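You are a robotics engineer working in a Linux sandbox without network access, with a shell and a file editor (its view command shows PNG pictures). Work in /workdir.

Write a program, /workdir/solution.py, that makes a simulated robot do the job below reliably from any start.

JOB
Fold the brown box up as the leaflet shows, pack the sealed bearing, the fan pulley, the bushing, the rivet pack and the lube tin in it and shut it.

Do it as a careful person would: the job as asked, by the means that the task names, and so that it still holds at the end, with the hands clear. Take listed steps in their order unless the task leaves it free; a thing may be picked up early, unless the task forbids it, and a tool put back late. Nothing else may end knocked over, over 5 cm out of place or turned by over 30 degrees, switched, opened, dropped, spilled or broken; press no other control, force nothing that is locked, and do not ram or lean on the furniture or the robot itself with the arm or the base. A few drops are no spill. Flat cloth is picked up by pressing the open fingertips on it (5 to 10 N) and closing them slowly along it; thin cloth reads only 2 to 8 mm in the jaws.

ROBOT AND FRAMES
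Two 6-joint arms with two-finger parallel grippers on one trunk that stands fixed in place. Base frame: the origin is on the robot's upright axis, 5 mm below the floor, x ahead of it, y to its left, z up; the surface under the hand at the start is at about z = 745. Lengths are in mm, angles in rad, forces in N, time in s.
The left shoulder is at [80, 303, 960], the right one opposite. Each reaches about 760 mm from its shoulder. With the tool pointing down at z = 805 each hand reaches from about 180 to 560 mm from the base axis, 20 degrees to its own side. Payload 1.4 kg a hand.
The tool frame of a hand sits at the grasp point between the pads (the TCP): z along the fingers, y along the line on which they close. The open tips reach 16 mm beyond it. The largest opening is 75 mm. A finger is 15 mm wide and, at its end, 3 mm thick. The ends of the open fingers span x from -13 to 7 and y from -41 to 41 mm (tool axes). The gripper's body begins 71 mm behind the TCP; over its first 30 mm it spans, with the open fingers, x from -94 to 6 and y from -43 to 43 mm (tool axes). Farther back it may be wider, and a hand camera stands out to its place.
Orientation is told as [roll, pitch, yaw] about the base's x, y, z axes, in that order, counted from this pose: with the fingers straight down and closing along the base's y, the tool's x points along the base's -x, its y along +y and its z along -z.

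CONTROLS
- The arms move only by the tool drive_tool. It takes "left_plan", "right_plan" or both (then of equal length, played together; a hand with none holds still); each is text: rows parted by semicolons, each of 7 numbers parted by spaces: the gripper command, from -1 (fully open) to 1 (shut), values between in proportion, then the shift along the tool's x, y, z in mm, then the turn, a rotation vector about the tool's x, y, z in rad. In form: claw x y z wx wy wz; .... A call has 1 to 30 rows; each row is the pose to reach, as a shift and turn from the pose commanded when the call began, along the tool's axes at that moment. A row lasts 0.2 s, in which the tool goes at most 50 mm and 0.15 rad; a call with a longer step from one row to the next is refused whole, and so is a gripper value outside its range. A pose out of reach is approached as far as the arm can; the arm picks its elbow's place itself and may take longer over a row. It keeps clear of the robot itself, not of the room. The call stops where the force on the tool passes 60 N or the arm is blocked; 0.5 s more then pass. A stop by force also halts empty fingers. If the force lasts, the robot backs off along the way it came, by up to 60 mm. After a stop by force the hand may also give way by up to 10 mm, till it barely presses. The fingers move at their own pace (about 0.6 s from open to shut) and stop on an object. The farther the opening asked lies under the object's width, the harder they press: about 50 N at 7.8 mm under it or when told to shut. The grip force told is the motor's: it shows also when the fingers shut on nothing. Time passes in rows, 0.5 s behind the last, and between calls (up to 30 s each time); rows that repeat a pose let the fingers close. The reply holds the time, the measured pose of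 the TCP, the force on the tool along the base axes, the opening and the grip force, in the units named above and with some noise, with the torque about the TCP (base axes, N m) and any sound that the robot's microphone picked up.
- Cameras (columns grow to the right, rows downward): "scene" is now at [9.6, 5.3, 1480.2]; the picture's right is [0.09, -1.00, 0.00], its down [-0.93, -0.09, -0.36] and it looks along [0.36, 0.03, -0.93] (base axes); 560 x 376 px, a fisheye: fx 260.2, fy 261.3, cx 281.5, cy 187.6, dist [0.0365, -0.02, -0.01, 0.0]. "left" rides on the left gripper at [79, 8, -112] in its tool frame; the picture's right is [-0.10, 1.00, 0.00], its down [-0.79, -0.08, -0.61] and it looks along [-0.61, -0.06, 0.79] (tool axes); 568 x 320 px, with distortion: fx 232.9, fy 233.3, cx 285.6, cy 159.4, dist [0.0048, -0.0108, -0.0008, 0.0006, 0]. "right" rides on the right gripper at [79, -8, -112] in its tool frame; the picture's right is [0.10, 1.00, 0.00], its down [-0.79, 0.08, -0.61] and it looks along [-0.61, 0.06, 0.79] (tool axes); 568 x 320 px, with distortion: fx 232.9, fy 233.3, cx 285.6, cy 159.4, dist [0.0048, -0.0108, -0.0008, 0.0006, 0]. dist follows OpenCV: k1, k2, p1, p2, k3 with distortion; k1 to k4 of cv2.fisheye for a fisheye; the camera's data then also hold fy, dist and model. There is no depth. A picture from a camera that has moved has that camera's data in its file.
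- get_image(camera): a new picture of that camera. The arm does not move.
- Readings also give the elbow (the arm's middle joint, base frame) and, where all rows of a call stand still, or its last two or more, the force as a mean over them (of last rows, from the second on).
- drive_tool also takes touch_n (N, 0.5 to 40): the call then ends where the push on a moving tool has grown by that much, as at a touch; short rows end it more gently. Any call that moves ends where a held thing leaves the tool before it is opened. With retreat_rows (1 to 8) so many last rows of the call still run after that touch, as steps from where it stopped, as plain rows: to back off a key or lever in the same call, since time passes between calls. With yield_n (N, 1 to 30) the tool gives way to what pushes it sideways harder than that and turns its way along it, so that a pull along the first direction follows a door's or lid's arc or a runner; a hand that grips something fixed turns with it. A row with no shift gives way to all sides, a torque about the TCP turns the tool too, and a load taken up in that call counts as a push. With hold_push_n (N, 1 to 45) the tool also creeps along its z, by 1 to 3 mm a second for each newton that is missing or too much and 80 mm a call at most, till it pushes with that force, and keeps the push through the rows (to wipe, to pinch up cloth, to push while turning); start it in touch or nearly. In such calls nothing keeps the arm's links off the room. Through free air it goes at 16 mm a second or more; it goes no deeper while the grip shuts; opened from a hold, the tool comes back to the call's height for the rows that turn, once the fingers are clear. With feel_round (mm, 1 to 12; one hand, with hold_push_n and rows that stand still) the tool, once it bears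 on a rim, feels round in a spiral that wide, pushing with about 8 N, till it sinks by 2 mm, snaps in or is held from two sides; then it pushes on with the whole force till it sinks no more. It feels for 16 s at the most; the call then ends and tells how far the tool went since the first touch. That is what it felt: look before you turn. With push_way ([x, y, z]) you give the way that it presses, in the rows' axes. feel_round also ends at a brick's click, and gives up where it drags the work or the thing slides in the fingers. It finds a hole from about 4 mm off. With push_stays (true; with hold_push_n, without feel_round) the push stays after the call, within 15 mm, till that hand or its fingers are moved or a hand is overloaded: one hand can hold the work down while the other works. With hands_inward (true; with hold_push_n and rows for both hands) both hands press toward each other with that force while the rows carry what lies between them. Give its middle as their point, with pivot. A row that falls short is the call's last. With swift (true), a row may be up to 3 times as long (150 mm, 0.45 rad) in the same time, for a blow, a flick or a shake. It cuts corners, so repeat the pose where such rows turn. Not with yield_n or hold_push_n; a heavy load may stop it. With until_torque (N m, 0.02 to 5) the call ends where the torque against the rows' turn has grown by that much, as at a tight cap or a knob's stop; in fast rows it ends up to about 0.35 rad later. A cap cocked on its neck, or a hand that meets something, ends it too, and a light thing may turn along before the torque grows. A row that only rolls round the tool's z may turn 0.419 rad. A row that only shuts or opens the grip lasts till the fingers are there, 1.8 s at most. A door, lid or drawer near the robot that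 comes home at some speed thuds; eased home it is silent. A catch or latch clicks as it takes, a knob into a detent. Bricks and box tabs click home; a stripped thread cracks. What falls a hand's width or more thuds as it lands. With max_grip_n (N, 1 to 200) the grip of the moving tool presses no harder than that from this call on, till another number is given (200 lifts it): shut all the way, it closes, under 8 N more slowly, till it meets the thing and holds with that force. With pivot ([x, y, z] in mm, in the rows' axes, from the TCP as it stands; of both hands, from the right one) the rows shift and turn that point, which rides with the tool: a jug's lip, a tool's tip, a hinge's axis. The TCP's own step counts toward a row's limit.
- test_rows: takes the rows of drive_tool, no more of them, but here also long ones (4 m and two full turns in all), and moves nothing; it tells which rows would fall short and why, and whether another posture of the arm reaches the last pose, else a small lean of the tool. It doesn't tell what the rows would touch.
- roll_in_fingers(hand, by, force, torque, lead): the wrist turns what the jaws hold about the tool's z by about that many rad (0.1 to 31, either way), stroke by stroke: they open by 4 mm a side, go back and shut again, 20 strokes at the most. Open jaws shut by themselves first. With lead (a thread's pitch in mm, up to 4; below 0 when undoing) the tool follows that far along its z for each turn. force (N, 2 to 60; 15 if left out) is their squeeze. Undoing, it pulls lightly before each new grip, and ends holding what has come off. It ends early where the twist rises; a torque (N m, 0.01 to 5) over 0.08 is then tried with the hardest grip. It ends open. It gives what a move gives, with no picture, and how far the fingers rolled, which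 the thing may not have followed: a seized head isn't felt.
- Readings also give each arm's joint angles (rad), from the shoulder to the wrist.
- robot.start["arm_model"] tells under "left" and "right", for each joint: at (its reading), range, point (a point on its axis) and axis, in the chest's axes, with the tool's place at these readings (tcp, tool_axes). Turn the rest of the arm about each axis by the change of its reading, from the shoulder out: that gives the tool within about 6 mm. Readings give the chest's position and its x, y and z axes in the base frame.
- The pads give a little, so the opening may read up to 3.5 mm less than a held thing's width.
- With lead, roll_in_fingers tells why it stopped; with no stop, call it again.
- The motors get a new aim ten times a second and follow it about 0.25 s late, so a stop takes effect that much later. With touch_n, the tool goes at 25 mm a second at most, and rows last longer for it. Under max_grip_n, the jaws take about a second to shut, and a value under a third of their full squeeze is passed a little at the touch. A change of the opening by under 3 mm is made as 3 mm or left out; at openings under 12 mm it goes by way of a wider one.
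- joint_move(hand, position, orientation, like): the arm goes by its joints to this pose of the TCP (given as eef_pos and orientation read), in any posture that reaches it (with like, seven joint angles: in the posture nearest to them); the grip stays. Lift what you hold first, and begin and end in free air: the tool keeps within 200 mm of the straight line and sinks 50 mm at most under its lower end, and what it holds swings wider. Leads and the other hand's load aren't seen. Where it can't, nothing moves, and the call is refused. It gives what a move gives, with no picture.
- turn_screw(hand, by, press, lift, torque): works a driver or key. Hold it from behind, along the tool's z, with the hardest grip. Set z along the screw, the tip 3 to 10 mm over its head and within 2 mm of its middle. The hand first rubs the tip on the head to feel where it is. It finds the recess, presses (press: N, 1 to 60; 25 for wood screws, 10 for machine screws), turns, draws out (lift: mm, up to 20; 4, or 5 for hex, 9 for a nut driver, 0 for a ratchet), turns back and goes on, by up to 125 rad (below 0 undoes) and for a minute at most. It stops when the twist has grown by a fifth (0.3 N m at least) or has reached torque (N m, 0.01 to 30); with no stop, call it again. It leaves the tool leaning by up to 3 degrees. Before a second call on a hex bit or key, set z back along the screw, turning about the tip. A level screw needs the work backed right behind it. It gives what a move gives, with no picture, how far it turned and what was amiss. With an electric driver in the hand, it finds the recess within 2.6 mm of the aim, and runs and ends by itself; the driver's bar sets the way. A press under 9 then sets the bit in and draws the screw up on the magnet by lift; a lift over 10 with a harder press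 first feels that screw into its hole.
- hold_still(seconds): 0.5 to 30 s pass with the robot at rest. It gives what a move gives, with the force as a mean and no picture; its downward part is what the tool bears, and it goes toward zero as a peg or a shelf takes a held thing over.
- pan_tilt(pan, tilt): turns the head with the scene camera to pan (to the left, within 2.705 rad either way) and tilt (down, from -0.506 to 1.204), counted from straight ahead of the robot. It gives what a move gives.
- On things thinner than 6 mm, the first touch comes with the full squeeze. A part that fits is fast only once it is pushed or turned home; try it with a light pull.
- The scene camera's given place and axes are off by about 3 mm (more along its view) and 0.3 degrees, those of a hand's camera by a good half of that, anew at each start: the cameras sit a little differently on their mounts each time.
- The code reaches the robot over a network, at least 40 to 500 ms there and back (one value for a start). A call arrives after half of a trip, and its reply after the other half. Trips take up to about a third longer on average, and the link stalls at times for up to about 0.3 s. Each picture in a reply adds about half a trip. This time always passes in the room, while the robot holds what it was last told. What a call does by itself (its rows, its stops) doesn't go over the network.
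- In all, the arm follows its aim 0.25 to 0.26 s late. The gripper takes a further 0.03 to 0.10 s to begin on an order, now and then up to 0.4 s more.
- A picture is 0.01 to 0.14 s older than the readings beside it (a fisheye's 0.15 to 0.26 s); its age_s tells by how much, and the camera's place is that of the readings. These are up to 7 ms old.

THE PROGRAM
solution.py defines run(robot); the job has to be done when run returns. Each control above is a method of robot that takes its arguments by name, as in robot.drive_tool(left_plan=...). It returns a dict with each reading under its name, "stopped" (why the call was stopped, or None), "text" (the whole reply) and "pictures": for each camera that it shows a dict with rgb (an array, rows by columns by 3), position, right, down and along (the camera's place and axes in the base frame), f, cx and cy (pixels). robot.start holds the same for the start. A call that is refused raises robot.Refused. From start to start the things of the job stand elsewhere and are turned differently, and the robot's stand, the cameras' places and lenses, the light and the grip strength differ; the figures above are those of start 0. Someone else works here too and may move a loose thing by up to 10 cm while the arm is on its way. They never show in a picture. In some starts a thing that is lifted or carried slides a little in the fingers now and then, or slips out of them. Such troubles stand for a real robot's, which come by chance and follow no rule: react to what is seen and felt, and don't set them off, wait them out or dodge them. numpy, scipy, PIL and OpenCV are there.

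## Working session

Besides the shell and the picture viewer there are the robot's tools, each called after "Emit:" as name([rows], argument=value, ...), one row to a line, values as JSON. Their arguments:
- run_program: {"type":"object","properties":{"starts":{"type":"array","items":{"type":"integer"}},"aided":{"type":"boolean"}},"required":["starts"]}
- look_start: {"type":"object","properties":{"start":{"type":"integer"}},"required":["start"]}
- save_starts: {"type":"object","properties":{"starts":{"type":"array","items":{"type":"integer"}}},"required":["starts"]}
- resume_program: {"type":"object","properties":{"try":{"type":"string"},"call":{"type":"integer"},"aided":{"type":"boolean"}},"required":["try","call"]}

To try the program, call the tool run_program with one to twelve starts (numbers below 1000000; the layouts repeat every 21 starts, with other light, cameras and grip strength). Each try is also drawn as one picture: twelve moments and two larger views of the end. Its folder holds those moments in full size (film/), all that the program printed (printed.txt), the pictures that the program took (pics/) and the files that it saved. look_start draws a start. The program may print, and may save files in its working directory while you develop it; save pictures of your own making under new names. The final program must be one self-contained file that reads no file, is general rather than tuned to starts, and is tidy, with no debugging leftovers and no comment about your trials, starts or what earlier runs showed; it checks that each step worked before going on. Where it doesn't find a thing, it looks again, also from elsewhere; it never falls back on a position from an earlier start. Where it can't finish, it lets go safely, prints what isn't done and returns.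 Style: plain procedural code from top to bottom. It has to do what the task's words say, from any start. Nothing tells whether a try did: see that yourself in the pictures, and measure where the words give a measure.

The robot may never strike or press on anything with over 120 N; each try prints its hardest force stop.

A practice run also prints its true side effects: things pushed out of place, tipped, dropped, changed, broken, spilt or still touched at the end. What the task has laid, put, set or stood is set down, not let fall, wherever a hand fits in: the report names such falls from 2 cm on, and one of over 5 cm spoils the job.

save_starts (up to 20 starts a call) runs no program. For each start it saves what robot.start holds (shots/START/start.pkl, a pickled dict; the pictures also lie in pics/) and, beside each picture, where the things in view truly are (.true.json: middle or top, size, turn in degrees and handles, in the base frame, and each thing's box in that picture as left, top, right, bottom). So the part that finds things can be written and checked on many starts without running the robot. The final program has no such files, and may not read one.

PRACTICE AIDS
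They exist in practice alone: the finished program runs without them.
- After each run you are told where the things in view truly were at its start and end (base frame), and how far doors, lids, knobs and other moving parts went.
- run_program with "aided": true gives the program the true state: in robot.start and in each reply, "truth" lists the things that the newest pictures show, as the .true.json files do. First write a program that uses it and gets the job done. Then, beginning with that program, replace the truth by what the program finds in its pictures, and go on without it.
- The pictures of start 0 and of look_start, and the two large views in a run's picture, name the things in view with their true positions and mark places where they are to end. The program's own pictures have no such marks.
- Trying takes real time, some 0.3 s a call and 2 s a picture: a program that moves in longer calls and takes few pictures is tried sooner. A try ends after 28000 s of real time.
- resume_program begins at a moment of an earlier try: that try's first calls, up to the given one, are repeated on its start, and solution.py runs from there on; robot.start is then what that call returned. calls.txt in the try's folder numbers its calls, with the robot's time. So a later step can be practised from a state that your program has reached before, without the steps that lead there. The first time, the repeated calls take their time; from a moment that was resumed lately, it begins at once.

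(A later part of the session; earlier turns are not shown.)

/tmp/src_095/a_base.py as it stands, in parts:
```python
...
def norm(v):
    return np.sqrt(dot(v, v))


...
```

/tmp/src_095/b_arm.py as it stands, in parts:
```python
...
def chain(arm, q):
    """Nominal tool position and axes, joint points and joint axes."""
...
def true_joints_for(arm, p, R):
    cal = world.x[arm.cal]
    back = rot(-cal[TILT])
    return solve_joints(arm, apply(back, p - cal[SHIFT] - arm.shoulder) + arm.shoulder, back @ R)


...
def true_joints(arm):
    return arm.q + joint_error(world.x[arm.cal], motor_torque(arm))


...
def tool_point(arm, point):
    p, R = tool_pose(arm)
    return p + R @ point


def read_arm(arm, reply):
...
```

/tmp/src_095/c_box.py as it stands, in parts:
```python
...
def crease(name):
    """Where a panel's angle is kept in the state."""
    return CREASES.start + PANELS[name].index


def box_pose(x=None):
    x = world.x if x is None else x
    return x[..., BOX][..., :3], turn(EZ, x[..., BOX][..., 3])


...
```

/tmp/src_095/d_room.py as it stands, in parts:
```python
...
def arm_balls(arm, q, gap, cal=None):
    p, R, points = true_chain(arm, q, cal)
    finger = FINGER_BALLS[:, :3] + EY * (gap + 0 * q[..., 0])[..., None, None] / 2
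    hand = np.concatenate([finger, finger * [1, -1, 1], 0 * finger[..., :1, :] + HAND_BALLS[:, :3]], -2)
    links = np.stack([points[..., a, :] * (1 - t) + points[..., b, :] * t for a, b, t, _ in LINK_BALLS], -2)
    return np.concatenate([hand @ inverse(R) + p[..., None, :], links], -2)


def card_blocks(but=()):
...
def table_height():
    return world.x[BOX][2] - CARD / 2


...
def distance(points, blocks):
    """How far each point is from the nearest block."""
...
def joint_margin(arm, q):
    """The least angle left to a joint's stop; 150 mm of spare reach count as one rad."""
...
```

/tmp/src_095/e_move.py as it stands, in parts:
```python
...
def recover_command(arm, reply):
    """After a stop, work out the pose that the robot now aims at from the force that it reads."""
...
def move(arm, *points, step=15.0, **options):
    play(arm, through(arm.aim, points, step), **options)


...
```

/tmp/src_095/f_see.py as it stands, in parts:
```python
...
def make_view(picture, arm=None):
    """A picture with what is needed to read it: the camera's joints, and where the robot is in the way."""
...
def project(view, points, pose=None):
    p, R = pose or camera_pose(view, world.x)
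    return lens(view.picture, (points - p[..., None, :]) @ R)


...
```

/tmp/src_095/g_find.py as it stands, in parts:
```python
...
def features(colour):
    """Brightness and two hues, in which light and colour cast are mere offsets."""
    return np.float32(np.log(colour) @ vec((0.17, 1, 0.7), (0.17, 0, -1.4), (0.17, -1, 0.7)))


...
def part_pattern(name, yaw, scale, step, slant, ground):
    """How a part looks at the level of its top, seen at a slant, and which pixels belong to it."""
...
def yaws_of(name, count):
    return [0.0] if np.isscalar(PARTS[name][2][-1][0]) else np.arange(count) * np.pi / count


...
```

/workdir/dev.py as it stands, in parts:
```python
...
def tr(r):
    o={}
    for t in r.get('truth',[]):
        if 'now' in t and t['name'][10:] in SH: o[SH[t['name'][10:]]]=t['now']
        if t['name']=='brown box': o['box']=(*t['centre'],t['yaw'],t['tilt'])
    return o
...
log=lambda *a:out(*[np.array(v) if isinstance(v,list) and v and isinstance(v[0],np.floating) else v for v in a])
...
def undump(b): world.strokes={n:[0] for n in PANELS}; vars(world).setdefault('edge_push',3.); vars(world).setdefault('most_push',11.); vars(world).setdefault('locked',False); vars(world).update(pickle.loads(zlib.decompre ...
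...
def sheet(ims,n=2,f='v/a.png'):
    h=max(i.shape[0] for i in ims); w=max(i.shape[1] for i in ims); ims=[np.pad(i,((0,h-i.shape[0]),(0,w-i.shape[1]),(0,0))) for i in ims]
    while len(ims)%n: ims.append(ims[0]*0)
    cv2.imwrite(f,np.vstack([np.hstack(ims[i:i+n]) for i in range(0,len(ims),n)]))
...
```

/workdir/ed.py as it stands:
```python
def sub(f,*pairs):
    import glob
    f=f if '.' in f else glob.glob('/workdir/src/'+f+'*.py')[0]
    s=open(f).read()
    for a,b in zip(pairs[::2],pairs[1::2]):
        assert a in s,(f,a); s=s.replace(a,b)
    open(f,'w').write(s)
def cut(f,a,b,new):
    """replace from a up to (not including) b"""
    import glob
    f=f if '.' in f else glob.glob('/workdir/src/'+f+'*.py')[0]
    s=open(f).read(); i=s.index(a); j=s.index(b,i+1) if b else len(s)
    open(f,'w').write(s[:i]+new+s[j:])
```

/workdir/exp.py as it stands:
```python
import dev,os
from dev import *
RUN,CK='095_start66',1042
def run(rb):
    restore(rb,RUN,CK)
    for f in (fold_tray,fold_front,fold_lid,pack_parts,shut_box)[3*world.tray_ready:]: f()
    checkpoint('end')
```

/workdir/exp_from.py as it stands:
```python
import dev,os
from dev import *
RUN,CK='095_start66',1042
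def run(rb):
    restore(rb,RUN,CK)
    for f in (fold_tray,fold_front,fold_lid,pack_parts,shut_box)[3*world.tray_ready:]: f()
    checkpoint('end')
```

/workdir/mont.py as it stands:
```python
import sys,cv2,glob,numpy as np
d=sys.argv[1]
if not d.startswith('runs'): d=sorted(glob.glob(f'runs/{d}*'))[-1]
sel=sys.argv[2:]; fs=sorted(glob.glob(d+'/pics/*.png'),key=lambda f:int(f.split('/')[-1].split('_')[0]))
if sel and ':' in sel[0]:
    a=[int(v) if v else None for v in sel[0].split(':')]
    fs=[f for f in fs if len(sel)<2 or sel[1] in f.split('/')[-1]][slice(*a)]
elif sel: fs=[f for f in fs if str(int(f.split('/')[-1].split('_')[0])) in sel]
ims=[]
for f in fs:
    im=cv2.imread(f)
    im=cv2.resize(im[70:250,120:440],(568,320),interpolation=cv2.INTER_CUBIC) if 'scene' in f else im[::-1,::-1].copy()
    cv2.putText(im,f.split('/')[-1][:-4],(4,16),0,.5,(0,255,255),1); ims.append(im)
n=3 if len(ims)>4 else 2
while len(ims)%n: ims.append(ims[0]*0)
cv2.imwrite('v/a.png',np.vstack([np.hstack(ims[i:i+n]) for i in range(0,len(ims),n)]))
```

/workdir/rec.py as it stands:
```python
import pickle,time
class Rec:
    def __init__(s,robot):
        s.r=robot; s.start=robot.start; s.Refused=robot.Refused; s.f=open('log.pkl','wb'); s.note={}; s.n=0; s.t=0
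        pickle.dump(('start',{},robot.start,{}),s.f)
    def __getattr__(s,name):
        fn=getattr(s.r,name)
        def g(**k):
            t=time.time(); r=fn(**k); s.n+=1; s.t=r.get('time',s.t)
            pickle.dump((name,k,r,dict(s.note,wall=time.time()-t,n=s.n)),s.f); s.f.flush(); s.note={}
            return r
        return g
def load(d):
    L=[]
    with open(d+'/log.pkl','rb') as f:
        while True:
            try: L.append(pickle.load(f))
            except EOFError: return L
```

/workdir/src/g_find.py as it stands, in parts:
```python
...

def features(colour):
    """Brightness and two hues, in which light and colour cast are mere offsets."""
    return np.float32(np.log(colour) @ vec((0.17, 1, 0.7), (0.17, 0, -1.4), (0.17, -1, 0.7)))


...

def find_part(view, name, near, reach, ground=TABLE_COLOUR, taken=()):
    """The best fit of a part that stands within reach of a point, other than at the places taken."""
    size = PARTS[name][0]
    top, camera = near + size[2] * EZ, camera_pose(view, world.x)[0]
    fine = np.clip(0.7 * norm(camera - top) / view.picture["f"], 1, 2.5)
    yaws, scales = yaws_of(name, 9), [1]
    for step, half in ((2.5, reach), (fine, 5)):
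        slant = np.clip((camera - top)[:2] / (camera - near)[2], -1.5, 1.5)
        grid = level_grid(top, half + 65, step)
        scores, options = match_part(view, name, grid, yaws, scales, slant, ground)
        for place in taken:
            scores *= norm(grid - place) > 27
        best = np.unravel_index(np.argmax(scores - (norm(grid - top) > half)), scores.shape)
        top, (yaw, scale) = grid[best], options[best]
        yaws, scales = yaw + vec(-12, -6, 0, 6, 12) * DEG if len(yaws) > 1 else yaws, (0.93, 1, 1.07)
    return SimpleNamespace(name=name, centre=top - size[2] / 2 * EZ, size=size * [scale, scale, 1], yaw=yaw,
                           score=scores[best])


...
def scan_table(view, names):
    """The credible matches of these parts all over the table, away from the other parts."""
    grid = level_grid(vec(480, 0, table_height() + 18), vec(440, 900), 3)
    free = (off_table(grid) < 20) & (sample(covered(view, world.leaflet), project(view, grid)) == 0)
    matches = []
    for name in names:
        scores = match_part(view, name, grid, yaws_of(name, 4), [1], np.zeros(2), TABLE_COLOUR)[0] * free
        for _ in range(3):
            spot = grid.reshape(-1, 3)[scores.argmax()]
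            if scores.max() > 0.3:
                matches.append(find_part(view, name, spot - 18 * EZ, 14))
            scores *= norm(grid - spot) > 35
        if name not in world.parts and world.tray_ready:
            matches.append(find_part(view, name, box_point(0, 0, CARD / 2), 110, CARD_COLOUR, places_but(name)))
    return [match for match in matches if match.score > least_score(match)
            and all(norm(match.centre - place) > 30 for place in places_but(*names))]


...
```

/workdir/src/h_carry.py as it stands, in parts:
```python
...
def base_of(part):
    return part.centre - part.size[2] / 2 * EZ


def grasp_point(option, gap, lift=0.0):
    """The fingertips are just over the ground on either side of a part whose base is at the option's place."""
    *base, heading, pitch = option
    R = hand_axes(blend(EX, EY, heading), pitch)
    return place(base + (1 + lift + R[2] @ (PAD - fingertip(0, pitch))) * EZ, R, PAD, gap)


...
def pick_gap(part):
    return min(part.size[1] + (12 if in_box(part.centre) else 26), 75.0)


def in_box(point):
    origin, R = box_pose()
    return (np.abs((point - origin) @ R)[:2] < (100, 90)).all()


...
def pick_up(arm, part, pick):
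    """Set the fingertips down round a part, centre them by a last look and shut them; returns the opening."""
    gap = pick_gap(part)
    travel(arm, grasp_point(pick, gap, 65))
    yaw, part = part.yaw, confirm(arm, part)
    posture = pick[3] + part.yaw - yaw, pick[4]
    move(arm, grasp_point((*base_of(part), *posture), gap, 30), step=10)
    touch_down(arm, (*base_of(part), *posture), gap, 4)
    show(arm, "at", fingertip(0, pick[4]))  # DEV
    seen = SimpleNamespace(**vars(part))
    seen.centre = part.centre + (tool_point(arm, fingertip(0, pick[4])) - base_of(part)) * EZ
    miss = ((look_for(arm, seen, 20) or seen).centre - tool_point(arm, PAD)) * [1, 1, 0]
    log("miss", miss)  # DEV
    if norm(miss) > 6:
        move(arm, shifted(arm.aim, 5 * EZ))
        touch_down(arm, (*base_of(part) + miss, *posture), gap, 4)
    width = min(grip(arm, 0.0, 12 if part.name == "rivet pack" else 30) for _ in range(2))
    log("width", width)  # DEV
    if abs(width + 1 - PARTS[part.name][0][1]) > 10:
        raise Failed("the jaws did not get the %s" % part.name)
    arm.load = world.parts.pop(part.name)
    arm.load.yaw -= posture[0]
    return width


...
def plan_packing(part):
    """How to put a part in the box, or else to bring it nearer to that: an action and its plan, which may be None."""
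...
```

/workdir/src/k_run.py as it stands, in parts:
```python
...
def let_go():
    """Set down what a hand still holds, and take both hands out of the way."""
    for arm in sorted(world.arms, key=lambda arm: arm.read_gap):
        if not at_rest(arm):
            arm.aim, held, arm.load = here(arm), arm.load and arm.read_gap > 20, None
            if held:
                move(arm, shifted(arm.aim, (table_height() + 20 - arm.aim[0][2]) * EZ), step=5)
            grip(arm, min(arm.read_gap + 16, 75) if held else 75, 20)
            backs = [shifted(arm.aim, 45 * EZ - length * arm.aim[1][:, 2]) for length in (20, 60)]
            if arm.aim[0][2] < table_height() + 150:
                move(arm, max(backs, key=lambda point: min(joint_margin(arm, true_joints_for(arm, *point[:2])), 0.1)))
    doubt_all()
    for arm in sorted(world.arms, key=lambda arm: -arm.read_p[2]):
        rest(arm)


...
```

View /workdir/v/a.png

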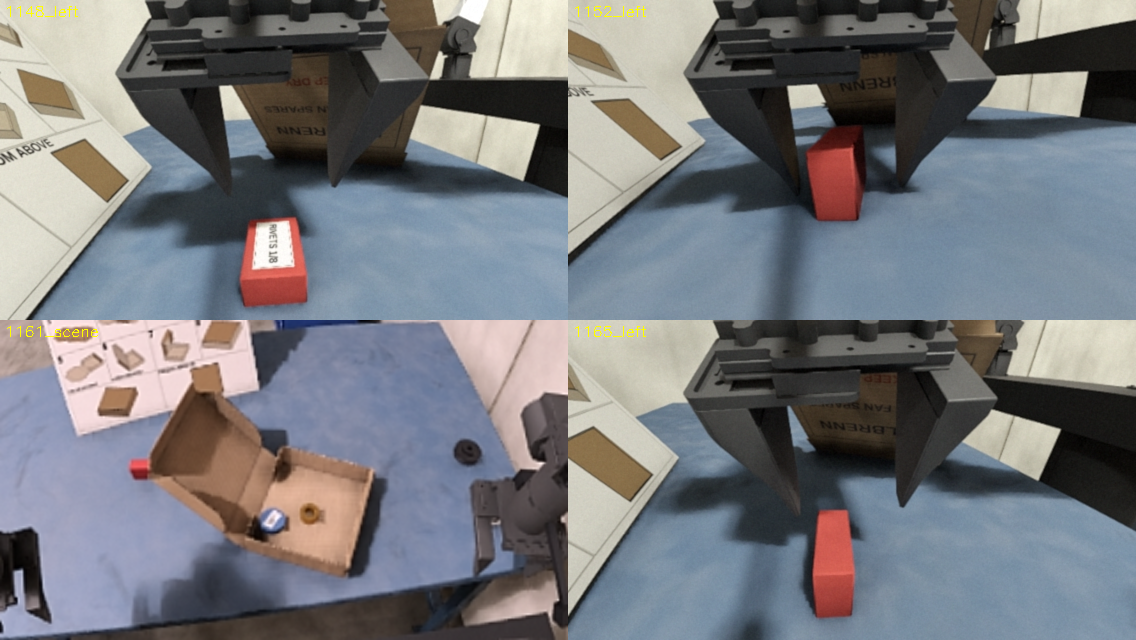

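```bash
cd /workdir && cp -r src /tmp/src_098 && cat evparts.py | head -40; grep -n "PARTS\[" src/*.py | cut -c1-140; grep -n "match_part\|yaws_of\|part_pattern" src/*.py *.py | cut -c1-100; sed -n '/^def search_parts/,/^def survey/p' src/g_look.py; sed -n '/^# -.*part/,/^PARTS/p' src/g_find.py | head
```

```text
import dev,sys
from dev import *
dev.camera_pose=lambda v,x,e=None:v.pose
world.x=None
def views():
    for s in pickle.load(open(D+'/parts.pkl','rb')):
        rgb=s['picture']['rgb']
        yield s,SimpleNamespace(picture=s['picture'],pose=s['pose'],arm=s['cam']!='scene',colour=cv2.GaussianBlur(rgb.astype(np.float32),(0,0),.6)+4,hidden=np.float32(np.unpackbits(s['hidden'])[:rgb.size//3].reshape(rgb.shape[:2])))
def crop(v,c,txt='',k=80):
    px=project(v,c[None],v.pose)[0]; r=45*v.picture['f']/((c-v.pose[0])@v.pose[1][:,2] if v.arm else norm(c-v.pose[0]))
    g=np.linspace(-r,r,k)*(-1 if v.arm else 1); im=np.uint8(sample(np.float32(v.picture['rgb'][...,::-1]),px+np.stack(np.meshgrid(g,g),-1))).copy()
    cv2.putText(im,txt,(1,10),0,.38,(0,255,255),1); return im
if __name__=='__main__':
    R=[]
    for s,v in views():
        for i in s['items']:
            base=i['c']-PARTS[i['name']][0][2]/2*EZ; d=norm(base-v.pose[0]); sl=norm((v.pose[0]-base)[:2])/(v.pose[0]-base)[2]
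            if v.arm and d>330: continue
            f=dev.find_part(v,i['name'],base,14,CARD_COLOUR if i['box'] else TABLE_COLOUR)
            R.append((i['name'],v.arm,i['box'],f.score,norm((f.centre-i['c'])[:2]),sl,crop(v,i['c'],'%.2f %d %.1f'%(f.score,norm((f.centre-i['c'])[:2]),sl))))
    ims=[]
    for n in PARTS:
        for a in(1,0):
            r=sorted([x for x in R if x[0]==n and x[1]==a],key=lambda x:x[3])
            print(n,a,len(r),np.percentile([x[3]*100 for x in r],[0,10,25,50]),'err',np.percentile([x[4] for x in r],[50,90,100]))
            r=r[:20 if a else 0]; ims+=[x[6] for x in r]+[np.zeros((80,80,3),np.uint8)]*(20*a-len(r))
    sheet(ims,20)
src/g_find.py:136:    size, side, layers, _ = PARTS[name]
src/g_find.py:159:    return [0.0] if np.isscalar(PARTS[name][2][-1][0]) else np.arange(count) * np.pi / count
src/g_find.py:164:    size = PARTS[name][0]
src/g_find.py:187:    known, least = world.parts.get(match.name), PARTS[match.name][3]
src/h_carry.py:200:    if abs(width + 1 - PARTS[part.name][0][1]) > 10:
src/g_find.py:134:def part_pattern(name, yaw, scale, step, slant, ground):
src/g_find.py:147:def match_part(view, name, grid, yaws, scales, slant, ground):
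src/g_find.py:153:        pattern, area = part_pattern(name, yaw, scale, step, slant, ground)
src/g_find.py:158:def yaws_of(name, count):
src/g_find.py:167:    yaws, scales = yaws_of(name, 9), [1]
src/g_find.py:171:        scores, options = match_part(view, name, grid, yaws, scales, slant, ground
src/g_find.py:202:        scores = match_part(view, name, grid, yaws_of(name, 4), [1], np.zeros(2), 
evsurvey.py:27:                sc=dev.match_part(v,m,grid,yaws_of(m,4),[1],np.zeros(2),TABLE_COLOUR)
final.py:1144:def part_pattern(name, yaw, scale, step, slant, ground):
final.py:1157:def match_part(view, name, grid, yaws, scales, slant, ground):
final.py:1163:        pattern, area = part_pattern(name, yaw, scale, step, slant, ground)
final.py:1168:def yaws_of(name, count):
final.py:1177:    yaws, scales = yaws_of(name, 9), [1]
final.py:1181:        scores, options = match_part(view, name, grid, yaws, scales, slant, ground)
final.py:1212:        scores = match_part(view, name, grid, yaws_of(name, 4), [1], np.zeros(2), TABL
def search_parts():
    """Look for the missing parts with the head, then with the hands where it does not see the table."""
    missing, matches = [name for name in PARTS if name not in world.parts], []
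    spots = level_grid(vec(450, 0, table_height()), vec(360, 800), 40).reshape(-1, 3)
    spots = unseen = spots[(off_table(spots) < 1) & (distance(spots, card_blocks()) > 10)]
    for count, arm in enumerate([None] + 6 * world.arms if missing else []):
        view = view_of(arm, unseen) if count > 2 else view_past(arm, (-1.2, -0.8, -0.4)) if arm else take_view()
        matches += scan_table(view, missing)
        if len(best_set(matches)) == len(missing):
            break
        unseen = unseen[(sample(view.hidden + covered(view, card_blocks()), project(view, unseen), 1) > 0)
                        | (norm(unseen - view.position) > (CLOSE_VIEW if view.arm else np.inf))]
        unseen = spots if count == 4 else unseen
    note_parts(best_set(matches))
    if len(world.parts) < len(PARTS):
        raise Failed("not found: " + ", ".join(name for name in PARTS if name not in world.parts))


def survey():
# ---------------------------------------------------------------- finding the parts

TABLE_COLOUR, CARD_COLOUR = (105, 120, 140), (150, 115, 75)
# Each part's size, the colour of its sides, the discs or rectangles on its top (width, colour, height over it),
# and the least score of a match.
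PARTS = {
```

```bash
cd /workdir && ./py evparts.py | grep rivet; cat > /tmp/e.py <<'E'
from ed import *
cut('g_find',"# Each part's size, the colour",'def features(','''# The parts, each with the least score of a match.
PARTS = {"sealed bearing": 0.5, "fan pulley": 0.58, "bushing": 0.58, "rivet pack": 0.52, "lube tin": 0.56}


def part_face(name, size, side, *layers, doubt=0.0):
    """A way for a part to lie: its size, its sides' colour, and the (width, colour, height) shapes on its top."""
    return SimpleNamespace(name=name, size=vec(*size), side=side, layers=list(layers), doubt=doubt)


STEEL, RED, DARK_RED = (190, 182, 175), (175, 65, 60), (120, 40, 38)
FACES = [
    part_face("sealed bearing", (52, 52, 16), (118, 118, 122),
              (52, STEEL, 0), (40, (60, 55, 55), 0), (29, STEEL, 0), (19, (62, 64, 70), 0)),
    part_face("fan pulley", (56, 56, 16), (42, 40, 44),
              (56, (54, 50, 50), 0), (29, (28, 27, 28), 0), (29, (59, 56, 57), 6), (11, (14, 13, 14), 6)),
    part_face("bushing", (38, 38, 17), (92, 70, 38), (38, (160, 115, 60), 0), (20, (45, 35, 25), 0)),
    part_face("rivet pack", (62, 40, 21), DARK_RED, ((62, 40), RED, 0), ((49, 26), (203, 201, 202), 0)),
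    part_face("rivet pack", (62, 40, 21), DARK_RED, ((62, 40), RED, 0), doubt=0.1),
    part_face("rivet pack", (62, 22, 39), DARK_RED, ((62, 22), RED, 0), doubt=0.1),
    part_face("lube tin", (50, 50, 20), (55, 78, 115), (50, (100, 128, 172), 0), ((37, 19), (195, 193, 203), 0))]


''')
sub('g_find','def part_pattern(name,','def part_pattern(face,','size, side, layers, _ = PARTS[name]','size, side, layers = face.size, face.side, face.layers',
'def match_part(view, name,','def match_part(view, face,','= part_pattern(name,','= part_pattern(face,','def yaws_of(name,','def yaws_of(face,','PARTS[name][2][-1][0]','face.layers[-1][0]',
'''def find_part(view, name, near, reach, ground=TABLE_COLOUR, taken=()):
    """The best fit of a part that stands within reach of a point, other than at the places taken."""
    size = PARTS[name][0]
''','''def find_face(view, face, near, reach, ground, taken):
    size = face.size
''','yaws_of(name, 9)','yaws_of(face, 9)','match_part(view, name, grid, yaws, scales, slant, ground)','match_part(view, face, grid, yaws, scales, slant, ground)',
'''    return SimpleNamespace(name=name, centre=top - size[2] / 2 * EZ, size=size * [scale, scale, 1], yaw=yaw,
                           score=scores[best])
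''','''    return SimpleNamespace(name=face.name, centre=top - size[2] / 2 * EZ, size=size * [scale, scale, 1], yaw=yaw,
                           score=scores[best] - face.doubt)


def find_part(view, name, near, reach, ground=TABLE_COLOUR, taken=()):
    """The best fit of a part that stands within reach of a point, other than at the places taken."""
    return max((find_face(view, face, near, reach, ground, taken) for face in FACES if face.name == name),
               key=lambda match: match.score)
''','PARTS[match.name][3]','PARTS[match.name]',
'''        scores = match_part(view, name, grid, yaws_of(name, 4), [1], np.zeros(2), TABLE_COLOUR)[0] * free
''','''        scores = free * np.max([match_part(view, face, grid, yaws_of(face, 4), [1], np.zeros(2), TABLE_COLOUR)[0]
                                - face.doubt for face in FACES if face.name == name], 0)
''')
sub('h_carry','abs(width + 1 - PARTS[part.name][0][1]) > 10','abs(width + 1 - part.size[1]) > 11',
'(12 if in_box(part.centre) else 26)','(12 if in_box(part.centre) else 32)',
'''    move(arm, grasp_point((*base_of(part), *posture), gap, 30), step=10)
    touch_down''','''    above = grasp_point((*base_of(part), *posture), gap, part.size[2] + 10)
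    for _ in range(3):
        move(arm, above, step=10, hold=1, free=True)
        log("above", lag(arm, above))  # DEV
        if norm(lag(arm, above)[:2]) < 5:
            break
    touch_down''')
sub('evparts.py',"PARTS[i['name']][0][2]","[f for f in FACES if f.name==i['name']][0].size[2]")
sub('k_run','''            if arm.aim[0][2] < table_height() + 150:
                move(arm, max(backs, key=lambda point: min(joint_margin(arm, true_joints_for(arm, *point[:2])), 0.1)))
''','''            backs = [point for point in backs if joint_margin(arm, true_joints_for(arm, *point[:2])) > 0]
            if backs and arm.aim[0][2] < table_height() + 150:
                move(arm, backs[0])
''','for length in (20, 60)]','for length in (20, 60, 0)]')
E
./py /tmp/e.py; ./py evparts.py | grep rivet; cat relook.py | head -30
```

```text
rivet pack 1 24 [40.7 61.  72.  76.9] err [3.6 6.7 7.8]
rivet pack 0 37 [67.3 77.2 83.1 84.1] err [ 5.6 12.5 17.7]
rivet pack 1 24 [40.7 61.  72.  76.9] err [3.6 6.7 7.8]
rivet pack 0 37 [67.3 77.2 83.1 84.1] err [ 5.6 12.5 17.7]
"""relook.py RUN:CALL ...: redo the look that ended at this call, and draw it"""
import dev,sys,rec
from dev import *
class B: n=0
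ims=[]
for a in sys.argv[1:]:
    run,n=a.split(':'); n=int(n); L={x[3]['n']:x for x in rec.load(glob.glob('runs/'+run+'*')[0])[1:]}
    k=n
    while L[k][1]['camera']!='scene': k-=1
    undump(L[k][3]['world']); world.robot=B; V=[]; FRESH.clear()
    for i in range(k,n+1):
        c=L[i][1]['camera']; note_truth(L[i][2]); V.append(add_evidence(make_view(L[i][2]['pictures'][c],{a.hand:a for a in world.arms}.get(c))))
    x0=world.x.copy(); dev._est.clear(); print(a,x0[POSE],end=''); compare(fit_box(V))
    for v in V[:2]:
        im=cv2.resize(v.picture['rgb'][...,::-1],None,fx=v.zoom,fy=v.zoom); vo=np.uint8(np.dstack([128+100*v.votes]*3))
        for x,c in((x0,(255,255,0)),(world.x,(0,0,255))):
            cs,_=cv2.findContours(silhouette(v,card_points(x,SLAB_POINTS,SLAB_PANEL)),cv2.RETR_LIST,cv2.CHAIN_APPROX_NONE); cv2.drawContours(im,cs,-1,c,1); cv2.drawContours(vo,cs,-1,c,1)
        for i in(im,vo): ims.append(cv2.resize(i[::-1,::-1] if v.arm else i[200:520,280:848],(426,240),interpolation=cv2.INTER_AREA))
sheet(ims,4)
```

```bash
cd /workdir && sed -n '1075,1078p;1092,1095p' runs/098_start66/calls.txt | cut -c1-80; sed "s/^RUN,CK=.*/RUN,CK='098_start66',1076/" exp_from.py > exp.py; cat > /tmp/t.py <<'E'
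from dev import *
import rec
L={x[3]['n']:x for x in rec.load('runs/098_start66')[1:]}
for n,x in L.items():
    if n>=1076 and x[0]=='get_image':
        undump(x[3]['world']); c=x[1]['camera']
        if c=='right': continue
        v=make_view(x[2]['pictures'][c],{a.hand:a for a in world.arms}.get(c))
        print(n,c,[(round(f.score,2),f.centre[:2].round().tolist()) for f in (find_face(v,f,vec(562,213,table_height()),25,TABLE_COLOUR,()) for f in FACES[3:6])])
E
./py /tmp/t.py 2>&1 | sed 's/np.float[0-9]*//g'
```

```text
1075 2356.9 s get_image
1076 2357.6 s get_image
1077 2368.0 s drive_tool
1078 2368.4 s get_image
1092 2393.4 s get_image
1093 2394.0 s get_image
1094 2405.0 s drive_tool
1095 2405.4 s get_image
1078 left [((0.77), [570.0, 206.0]), ((0.48), [570.0, 206.0]), ((0.08), [572.0, 207.0])]
1082 left [((0.32), [588.0, 203.0]), ((0.27), [590.0, 209.0]), ((-0.1), [532.0, 213.0])]
1091 scene [((0.39), [574.0, 223.0]), ((0.42), [570.0, 223.0]), ((0.46), [560.0, 220.0])]
1092 left [((0.0), [534.0, 210.0]), ((-0.1), [534.0, 210.0]), ((-0.1), [532.0, 213.0])]
1095 left [((0.33), [558.0, 192.0]), ((0.37), [555.0, 191.0]), ((0.55), [561.0, 204.0])]
```

Emit:
resume_program(try="098_start66", call=1076, aided=true)

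```text
start 66: the program ran to its end; ended at 2636 s after 123 calls; force stops 0; side effects: none; picture: runs/099_start66/film.png
truly, at the start (base frame, mm): brown box middle [429.0, 8.0, 743.0], turned -15.0 degrees; sealed bearing middle [442.0, -344.0, 750.0], turned 105.0 degrees; brown box inside top [429.0, 10.0, 745.0], turned -15.0 degrees; fan pulley middle [350.0, -216.0, 753.0], turned 54.0 degrees; bushing middle [439.0, -233.0, 751.0], turned -102.0 degrees; rivet pack middle [650.0, 190.0, 753.0], turned 104.0 degrees; lube tin middle [411.0, 428.0, 751.0], turned -175.0 degrees; brown box left front ear middle [278.0, -74.0, 743.0], turned to -0.0 degrees (shut 90.0, open 0.0); brown box inner wall middle [386.0, -157.0, 743.0], turned to 0.0 degrees (shut 90.0, open 0.0); brown box wall top middle [393.0, -131.0, 743.0], turned to 0.0 degrees (shut 90.0, open 0.0); brown box front wall middle [400.0, -104.0, 743.0], turned to -0.0 degrees (shut 90.0, open 0.0); brown box left back ear middle [337.0, 151.0, 743.0], turned to 0.0 degrees (shut 90.0, open 0.0); brown box left side middle [307.0, 40.0, 743.0], turned to 0.0 degrees (shut 90.0, open 0.0); brown box left lid wing middle [375.0, 259.0, 743.0], turned to 0.0 degrees (shut 90.0, open 0.0); brown box back wall middle [458.0, 120.0, 743.0], turned to -0.0 degrees (shut 90.0, open 0.0); brown box right front ear middle [521.0, -137.0, 743.0], turned to 0.0 degrees (shut 90.0, open 0.0)
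truly, at the end (base frame, mm): brown box middle [410.0, -71.0, 743.0], turned -23.0 degrees; rivet pack middle [276.0, -39.0, 753.0], turned 157.0 degrees; brown box wall top middle [376.0, -153.0, 792.0], turned to 79.9 degrees (shut 90.0, open 0.0); brown box front wall middle [375.0, -156.0, 767.0], turned to 89.5 degrees (shut 90.0, open 0.0); brown box lid flap middle [380.0, -145.0, 776.0], turned to 88.0 degrees (shut 90.0, open 0.0); brown box left lid wing middle [323.0, -31.0, 775.0], turned to 93.7 degrees (shut 90.0, open 0.0); brown box left side middle [316.0, -32.0, 767.0], turned to 89.5 degrees (shut 90.0, open 0.0); brown box lid middle [413.0, -65.0, 793.0], turned to 91.4 degrees (shut 90.0, open 0.0); brown box left back ear middle [375.0, 39.0, 767.0], turned to 89.4 degrees (shut 90.0, open 0.0); brown box right side middle [504.0, -110.0, 767.0], turned to 89.5 degrees (shut 90.0, open 0.0); brown box back wall middle [446.0, 14.0, 767.0], turned to 87.3 degrees (shut 90.0, open 0.0)
truly, parts that move: brown box left front ear turns from 90 (shut) to 0 (open) degrees: -0 at the start, -0 to -0 on the way, -0 at the end; brown box inner wall turns from 90 (shut) to 0 (open) degrees: 0 at the start, 0 to 99 on the way, 99 at the end; brown box wall top turns from 90 (shut) to 0 (open) degrees: 0 at the start, 0 to 80 on the way, 79.9 at the end; brown box front wall turns from 90 (shut) to 0 (open) degrees: -0 at the start, -0 to 89.5 on the way, 89.5 at the end; brown box left back ear turns from 90 (shut) to 0 (open) degrees: 0 at the start, 0 to 92 on the way, 89.4 at the end; brown box left side turns from 90 (shut) to 0 (open) degrees: 0 at the start, 0 to 90.6 on the way, 89.5 at the end; brown box left lid wing turns from 90 (shut)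 to 0 (open) degrees: 0 at the start, 0 to 94.3 on the way, 93.7 at the end; brown box back wall turns from 90 (shut) to 0 (open) degrees: -0 at the start, -0 to 90.6 on the way, 87.3 at the end
```

```bash
cd /workdir && cut -c1-200 runs/099_start66/log.txt | grep -v '^ \?\[' | head -48
```

```text
## 1076 pack the rivet pack t0
pack rivet pack l [570.4 207.4 743.8 6.3 0.6] [380.6 -111.3 746.8 1. 0.6]
carry 89.17679000016585
see rivet pack 0.75 [0. 0.] 37.0 err [2. -3.]
above [-3.6 -2.3 -5.8]
 at tip 1,336,-2 F 2,2,12 B=40 Fl=51 Lbe=88 Lid=8 Lw=94 Rbe=91 Rw=92 T=80 box=(432,-95,743,-23,0)
see rivet pack 0.64 [1. -3.5] 37.0 err [3. -6.]
miss [5.9 -4.8 -0. ]
width 38.2
L1093 0.89 Ls89 Rs90 Lfe90 Rfe90 Lbe82(88) Rbe90 F89 T82 I98 B35(39) Lid12(7) Fl49 Lw94 Rw88 @497,-132,-14 err2,-1,2,0
 put tip -48,-27,0 F -4,2,6 B=38 F=90 I=99 Ls=90 Rs=89 box=(581,-159,743,-14,0)
see rivet pack 0.59 [-1. 3.5] 37.0 err [3. 2.]
L1103 0.93 @584,-160,-14
## 1103 pack the fan pulley t2431
pack fan pulley r [550.5 -443. 743.8 0. 0.4] [619.6 -198. 746.8 1. 0.4]
carry 89.4570909397612
see fan pulley 0.75 [0. -5.] 56.0 err [4. -4.]
above [3.4 -0.3 0.8]
 at tip 34,-282,-1 F -2,0,6 
see fan pulley 0.53 [0. 0.] 56.0 err [4. -4.]
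miss [2.5 0.3 -0. ]
width 56.2
L1114 0.89 Rw88(92) err6,-1,2,0
 put tip 34,-28,3 F 3,2,6 
see fan pulley 0.52 [2.5 -1.5] 56.0 err [9. -3.]
L1124 0.91 err2,-2,2,0
## 1124 pack the sealed bearing t2471
pack sealed bearing r [398.1 -447.9 743.8 0. 0.6] [638.4 -121.7 746.8 2.1 0.6]
carry 89.17679000016585
see sealed bearing 0.77 [0. 0.] 52.0 err [2. -2.]
above [-0.7 -0.9 -0.1]
 at tip -113,-319,0 F 1,2,9 
see sealed bearing 0.62 [0. 1.5] 52.0 err [2. -0.]
miss [2. 1.2 -0. ]
width 50.3
 put tip 36,44,1 F 0,0,6 
see sealed bearing 0.41 [0. 0.] 48.0 err [3. 0.]
## 1146 shut the lid t2515
slide [405. -60. -23.]
choose slide the box r ['left side',0.0,1.0,0.2] 0.99
L1149 0.78
L1158 0.89 B32 Fl49 @410,-68,-23
plan shut [0. -1. 0.2] [0. -1. -0.4]
L1167 0.90 B87(91) Lid70(67)
CUT stopped in row 1 (right hand): the held thing left the tool; the commanded pose is now the measured one
L1199 0.88 B88 Lid92 Fl63(88) err2,1,2,1
## 1199 end t2634
```

```bash
cd /workdir && ls runs/099_start66/pics | grep png | head -12 | tr '\n' ' '; ./py mont.py 099_start66 $(ls runs/099_start66/pics | grep png | sed -n 3,6p | cut -d_ -f1)
```

```text
1147_right.png 1149_left.png 1153_left.png 1164_scene.png 1165_left.png 1171_left.png 1173_scene.png 1174_left.png 1175_right.png 1177_right.png 1181_right.png 1185_scene.png 
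```

View /workdir/v/a.png

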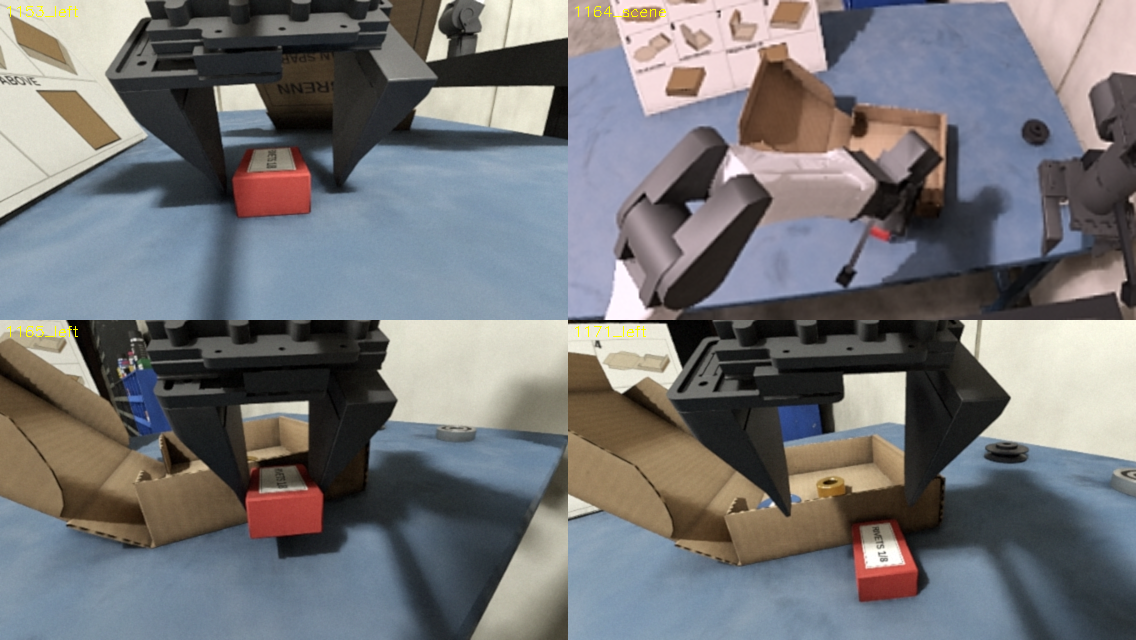

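```bash
cd /workdir && cat > /tmp/t.py <<'E'
from dev import *
import rec
undump(open(f'runs/098_start66/ck_1076.pkl','rb').read())
a,plan=plan_packing(world.parts['rivet pack']); o,R=box_pose()
print(*[((p+Q@PAD-o)@R).round().astype(int) for p,Q,_,_ in plan[3]][-22:])
for name,k,r,note in rec.load('runs/099_start66')[1:]:
    if 'world' in note: undump(note['world'])
    if 1086<note['n']<1097 and name=='drive_tool':
        read_arm(world.arms[0],r); print(note['n'],k['left_plan'].count(';')+1,((tool_point(world.arms[0],PAD)-o)@R).round(),r['left_contact_force'],tr(r).get('box'))
E
./py /tmp/t.py
```

```text
[-144   23   81] [-140   21   81] [-135   18   81] [-130   15   82] [-126   12   82] [-121   10   82] [-117    7   82] [-112    4   82] [-107    2   82] [-102   -1   82] [-98  -4  82] [-93  -6  83] [-88  -9  83] [-83 -12  83] [-78 -14  83] [-73 -17  83] [-68 -20  83] [-64 -23  84] [-59 -25  84] [-54 -28  84] [-49 -31  58] [-44 -34  58]
1087 5 [ 12. 337.  12.] [-2.4, 0.1, 8.2] (432.0, -95.0, 743.0, -23.0, 0)
1088 30 [-111.  330.   37.] [4.5, -1.2, -1.5] (432.0, -95.0, 743.0, -23.0, 0)
1089 30 [-196.  229.   78.] [-0.2, 1.7, -2.0] (432.0, -95.0, 743.0, -23.0, 0)
1090 30 [-129.  -18.   74.] [-2.8, 4.3, 1.2] (446.0, -104.0, 743.0, -20.0, 0)
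1091 11 [-77. -57.  47.] [-2.9, 3.8, 0.7] (495.0, -131.0, 743.0, -14.0, 0)
1094 9 [ 19. -17.  13.] [-3.8, 4.5, 0.2] (568.0, -155.0, 743.0, -16.0, 0)
1095 5 [ 30. -43.   7.] [-1.5, 1.4, 0.8] (576.0, -159.0, 743.0, -14.0, 0)
1096 4 [ 36. -36.   6.] [-3.3, 2.7, 6.1] (581.0, -159.0, 743.0, -14.0, 0)
```

```bash
cd /workdir && cat > /tmp/t.py <<'E'
from dev import *
import rec
undump(open(f'runs/098_start66/ck_1076.pkl','rb').read())
a,plan=plan_packing(world.parts['rivet pack']); o,R=box_pose(); arm=plan[0]
q=np.array([true_joints_for(arm,p,Q) for p,Q,_,_ in plan[3]+[grasp_point(plan[2],0)]])
d=distance(arm_balls(arm,q,40),card_blocks(['floor']))-BALL_RADII
print(*['%d:%d'%(x.argmin(),x.min()) for x in d[::-3][::-1]], FINGER_COUNT,len(BALL_RADII))
x0=world.x.copy()
for name,k,r,note in rec.load('runs/099_start66')[1:]:
    if 1088<note['n']<1097 and name=='drive_tool':
        read_arm(arm,r); b=tr(r).get('box'); world.x[POSE]=b[0]+2,b[1]-2,b[3]*DEG; world.x[crease('back wall')]=39*DEG; world.x[crease('lid')]=7*DEG
        B=arm_balls(arm,true_joints(arm),40)
        print(note['n'],[(n,int((distance(B,[c])-BALL_RADII).argmin()),int((distance(B,[c])-BALL_RADII).min())) for n,c in zip(PANELS,card_blocks()) if (distance(B,[c])-BALL_RADII).min()<30], ((arm.command-arm.q)/DEG))
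E
./py /tmp/t.py
```

```text
17:35 17:34 17:34 17:36 17:38 17:42 17:47 17:53 18:54 18:51 18:49 18:48 18:48 18:50 18:53 18:57 18:63 18:53 15:18 17:6 17:8 17:31 17:56 9:48 9:40 9:33 9:29 9:28 0:20 0:22 0:33 9:39 13:14 18 37
1089 [('flap', 29, 2)] [-22.9 -50.6  15.6  22.4   0.6 -72.5]
1090 [('left side', 11, 26)] [-60.4 -62.1  32.7  37.2  -8.  -52.1]
1091 [] [-64.2 -71.6  39.5  51.4 -13.  -21.9]
1094 [('front wall', 17, 28), ('left side', 5, 25), ('left front ear', 17, 29)] [-60.4 -92.9  76.6  32.4 -16.5 -26.3]
1095 [('left side', 8, 29)] [-62.1 -94.2  76.6  38.4 -17.  -26.8]
1096 [('left side', 8, 26)] [-61.1 -94.3  76.4  39.3 -16.2 -26.7]
```

```bash
cd /workdir && cat > /tmp/t.py <<'E'
from dev import *
import rec
L={x[3]['n']:x for x in rec.load('runs/099_start66')[1:]}
x=L[1092]; undump(x[3]['world']); v=make_view(x[2]['pictures']['scene'],None); arm=world.arms[0]
B=arm_balls(arm,true_joints(arm),40); im=cv2.resize(v.picture['rgb'][...,::-1],None,fx=2.4,fy=2.4,interpolation=cv2.INTER_CUBIC)
for c,r,p in zip(B,BALL_RADII,project(v,B)): cv2.circle(im,tuple(np.int32(p*2.4)),int(2.4*r*260/norm(c-v.position)),(0,255,0),1)
print((B[28:]-[0,0,table_height()]).round().tolist())
f=sorted(glob.glob('runs/099_start66/film/*')); print(f[:4])
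g=cv2.imread(f[1]); sheet([im[100:800,100:1050],cv2.resize(g,None,fx=700/g.shape[0],fy=700/g.shape[0])])
E
./py /tmp/t.py
```

```text
[[318.0, -72.0, 208.0], [347.0, -115.0, 234.0], [323.0, -80.0, 254.0], [298.0, -45.0, 274.0], [267.0, -1.0, 307.0], [237.0, 44.0, 339.0], [206.0, 88.0, 372.0], [175.0, 132.0, 405.0], [134.0, 194.0, 330.0]]
['runs/099_start66/film/00_2266s.png', 'runs/099_start66/film/01_2386s.png', 'runs/099_start66/film/02_2411s.png', 'runs/099_start66/film/03_2454s.png']
```

View /workdir/v/a.png

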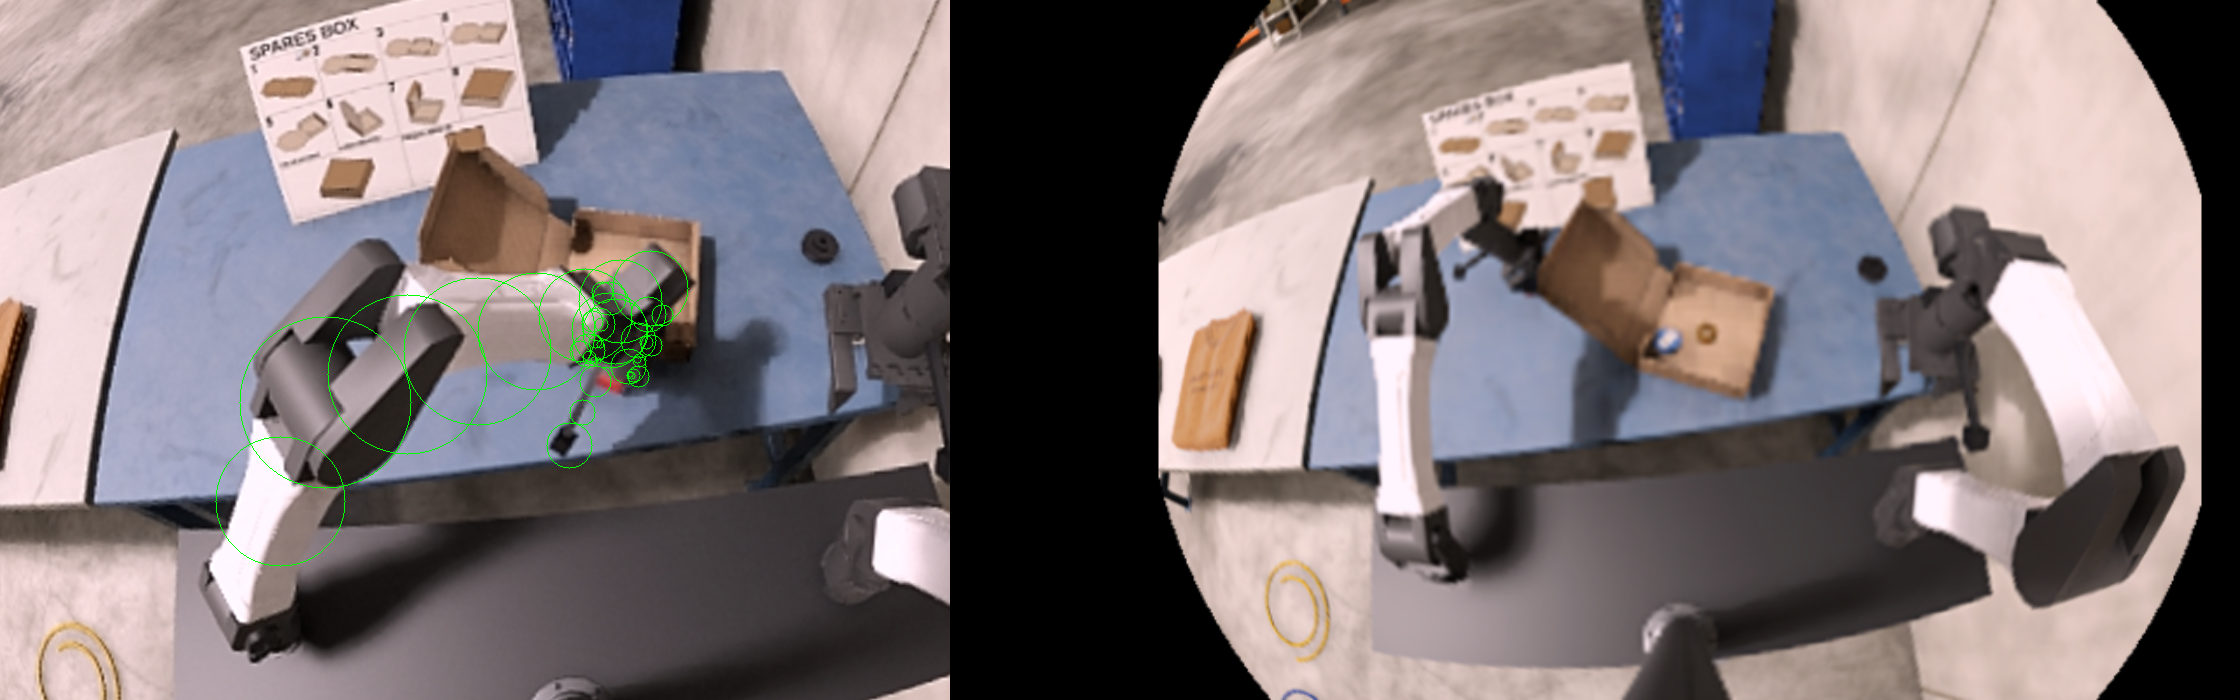

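```bash
cd /workdir && cat > t21.py <<'E'
"""t21.py RUN [a:b]: believed command against the one that the forces imply"""
from dev import *
import rec,sys
for d in sorted(glob.glob('runs/'+sys.argv[1]+'*')):
  a,b=map(int,(sys.argv[2:] or ['0:9999'])[0].split(':')); o=[]
  for name,k,r,note in rec.load(d)[1:]:
    if 'left_contact_force' in r and name!='get_image': last=r
    if 'world' in note and a<=note['n']<=b and k.get('camera') in('left','right'):
        undump(note['world']); arm=world.arms[k['camera']=='right']; c=arm.command.copy(); recover_command(arm,last)
        e=chain(arm,c)[0]-chain(arm,arm.command)[0]
        if sys.argv[2:]: print(note['n'],arm.hand,e,(c-arm.command)/DEG,'lead',(c-arm.q)/DEG,'extra',(arm.extra/DEG).ravel())
        elif norm(e)>14: o.append('%d%s:%d'%(note['n'],arm.hand[0],norm(e)))
  print(d,*o)
E
./py t21.py 099 1078:1104; sed -n '1088,1091p' runs/099_start66/calls.txt | cut -c1-300; ./py - <<'E'
import rec
for name,k,r,note in rec.load('runs/099_start66')[1:]:
    if 1087<note['n']<1092: print(note['n'],[ (a,b) for a,b in r.items() if not a.startswith(('left_','right_','chest','truth','text','pict','head'))])
E
```

```text
1078 left [-34.6  -6.9 -21.8] [ 0.8  2.1  0.2  6.6 -0.8  0.6] lead [ 0.5  1.4 -1.  -0.6 -1.  -1. ] extra [ 0.  -1.7  0.8  1.4  0.1 -0.8 -1.3 -0.4  3.6 -2.  -0.  -0.5]
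1082 left [40.3  7.6 11. ] [-1.  -1.5 -1.  -6.2  0.5 -1.7] lead [-0.6  3.3  1.9 -0.7  3.3  0.1] extra [ 0.  -0.8  0.3  1.4  0.1 -0.8 -1.3 -0.4  3.6 -1.1 -0.  -0.5]
1093 left [ -8.   17.4 -18.4] [ 0.2  1.4  0.4  3.   1.2 -2.1] lead [ 0.2  1.  -0.8 -3.3  1.3 -1.8] extra [ 0.  -0.3  0.3  1.9  0.1 -0.8 -1.3 -0.4  3.1 -1.1 -0.  -0.5]
1099 left [-0.1 -0.6 16.6] [-0.2 -1.5 -0.9  1.7 -0.5  0.8] lead [-0.2 -2.3 -1.3  1.7 -0.1  0.5] extra [ 0.  -0.3  0.3  1.9  0.1 -0.8 -1.3 -0.4  3.1 -1.1 -0.  -0.5]
1102 left [ 4.6 -0.7 -1.2] [-0.5 -0.5  0.3 -1.3 -1.1 -0.8] lead [-0.5 -0.4  0.7  1.3 -1.  -1. ] extra [ 0.  -0.3 -0.   1.4  0.1 -0.8 -0.9 -0.2  3.1 -1.1 -0.  -0.5]
1103 right [ 3.4  2.1 -1.9] [ 0.  -0.4  0.6 -1.3 -0.9 -0.1] lead [-0.  -0.3  0.8  0.8 -0.9 -0.4] extra [-0.1 -0.2 -0.3  0.4  0.   0.4 -0.   0.1 -0.2 -0.2 -0.2 -0.2]
runs/099_start66
1088 2393.2 s drive_tool
1089 2400.2 s drive_tool
1090 2407.1 s drive_tool
1091 2410.3 s drive_tool
1088 [('stopped', None), ('time', 2393.2), ("left joints allow a turn about the tool's z of", [1.92, -2.269]), ('stops so far', '2, the hardest at 60 N')]
1089 [('stopped', None), ('time', 2400.2), ("left joints allow a turn about the tool's z of", [3.491, -0.698]), ('stops so far', '2, the hardest at 60 N')]
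1090 [('stopped', None), ('time', 2407.1), ("left joints allow a turn about the tool's z of", [2.967, -1.047]), ('stops so far', '2, the hardest at 60 N')]
1091 [('stopped', None), ('time', 2410.3), ("left joints allow a turn about the tool's z of", [2.443, -1.745]), ('stops so far', '2, the hardest at 60 N')]
```

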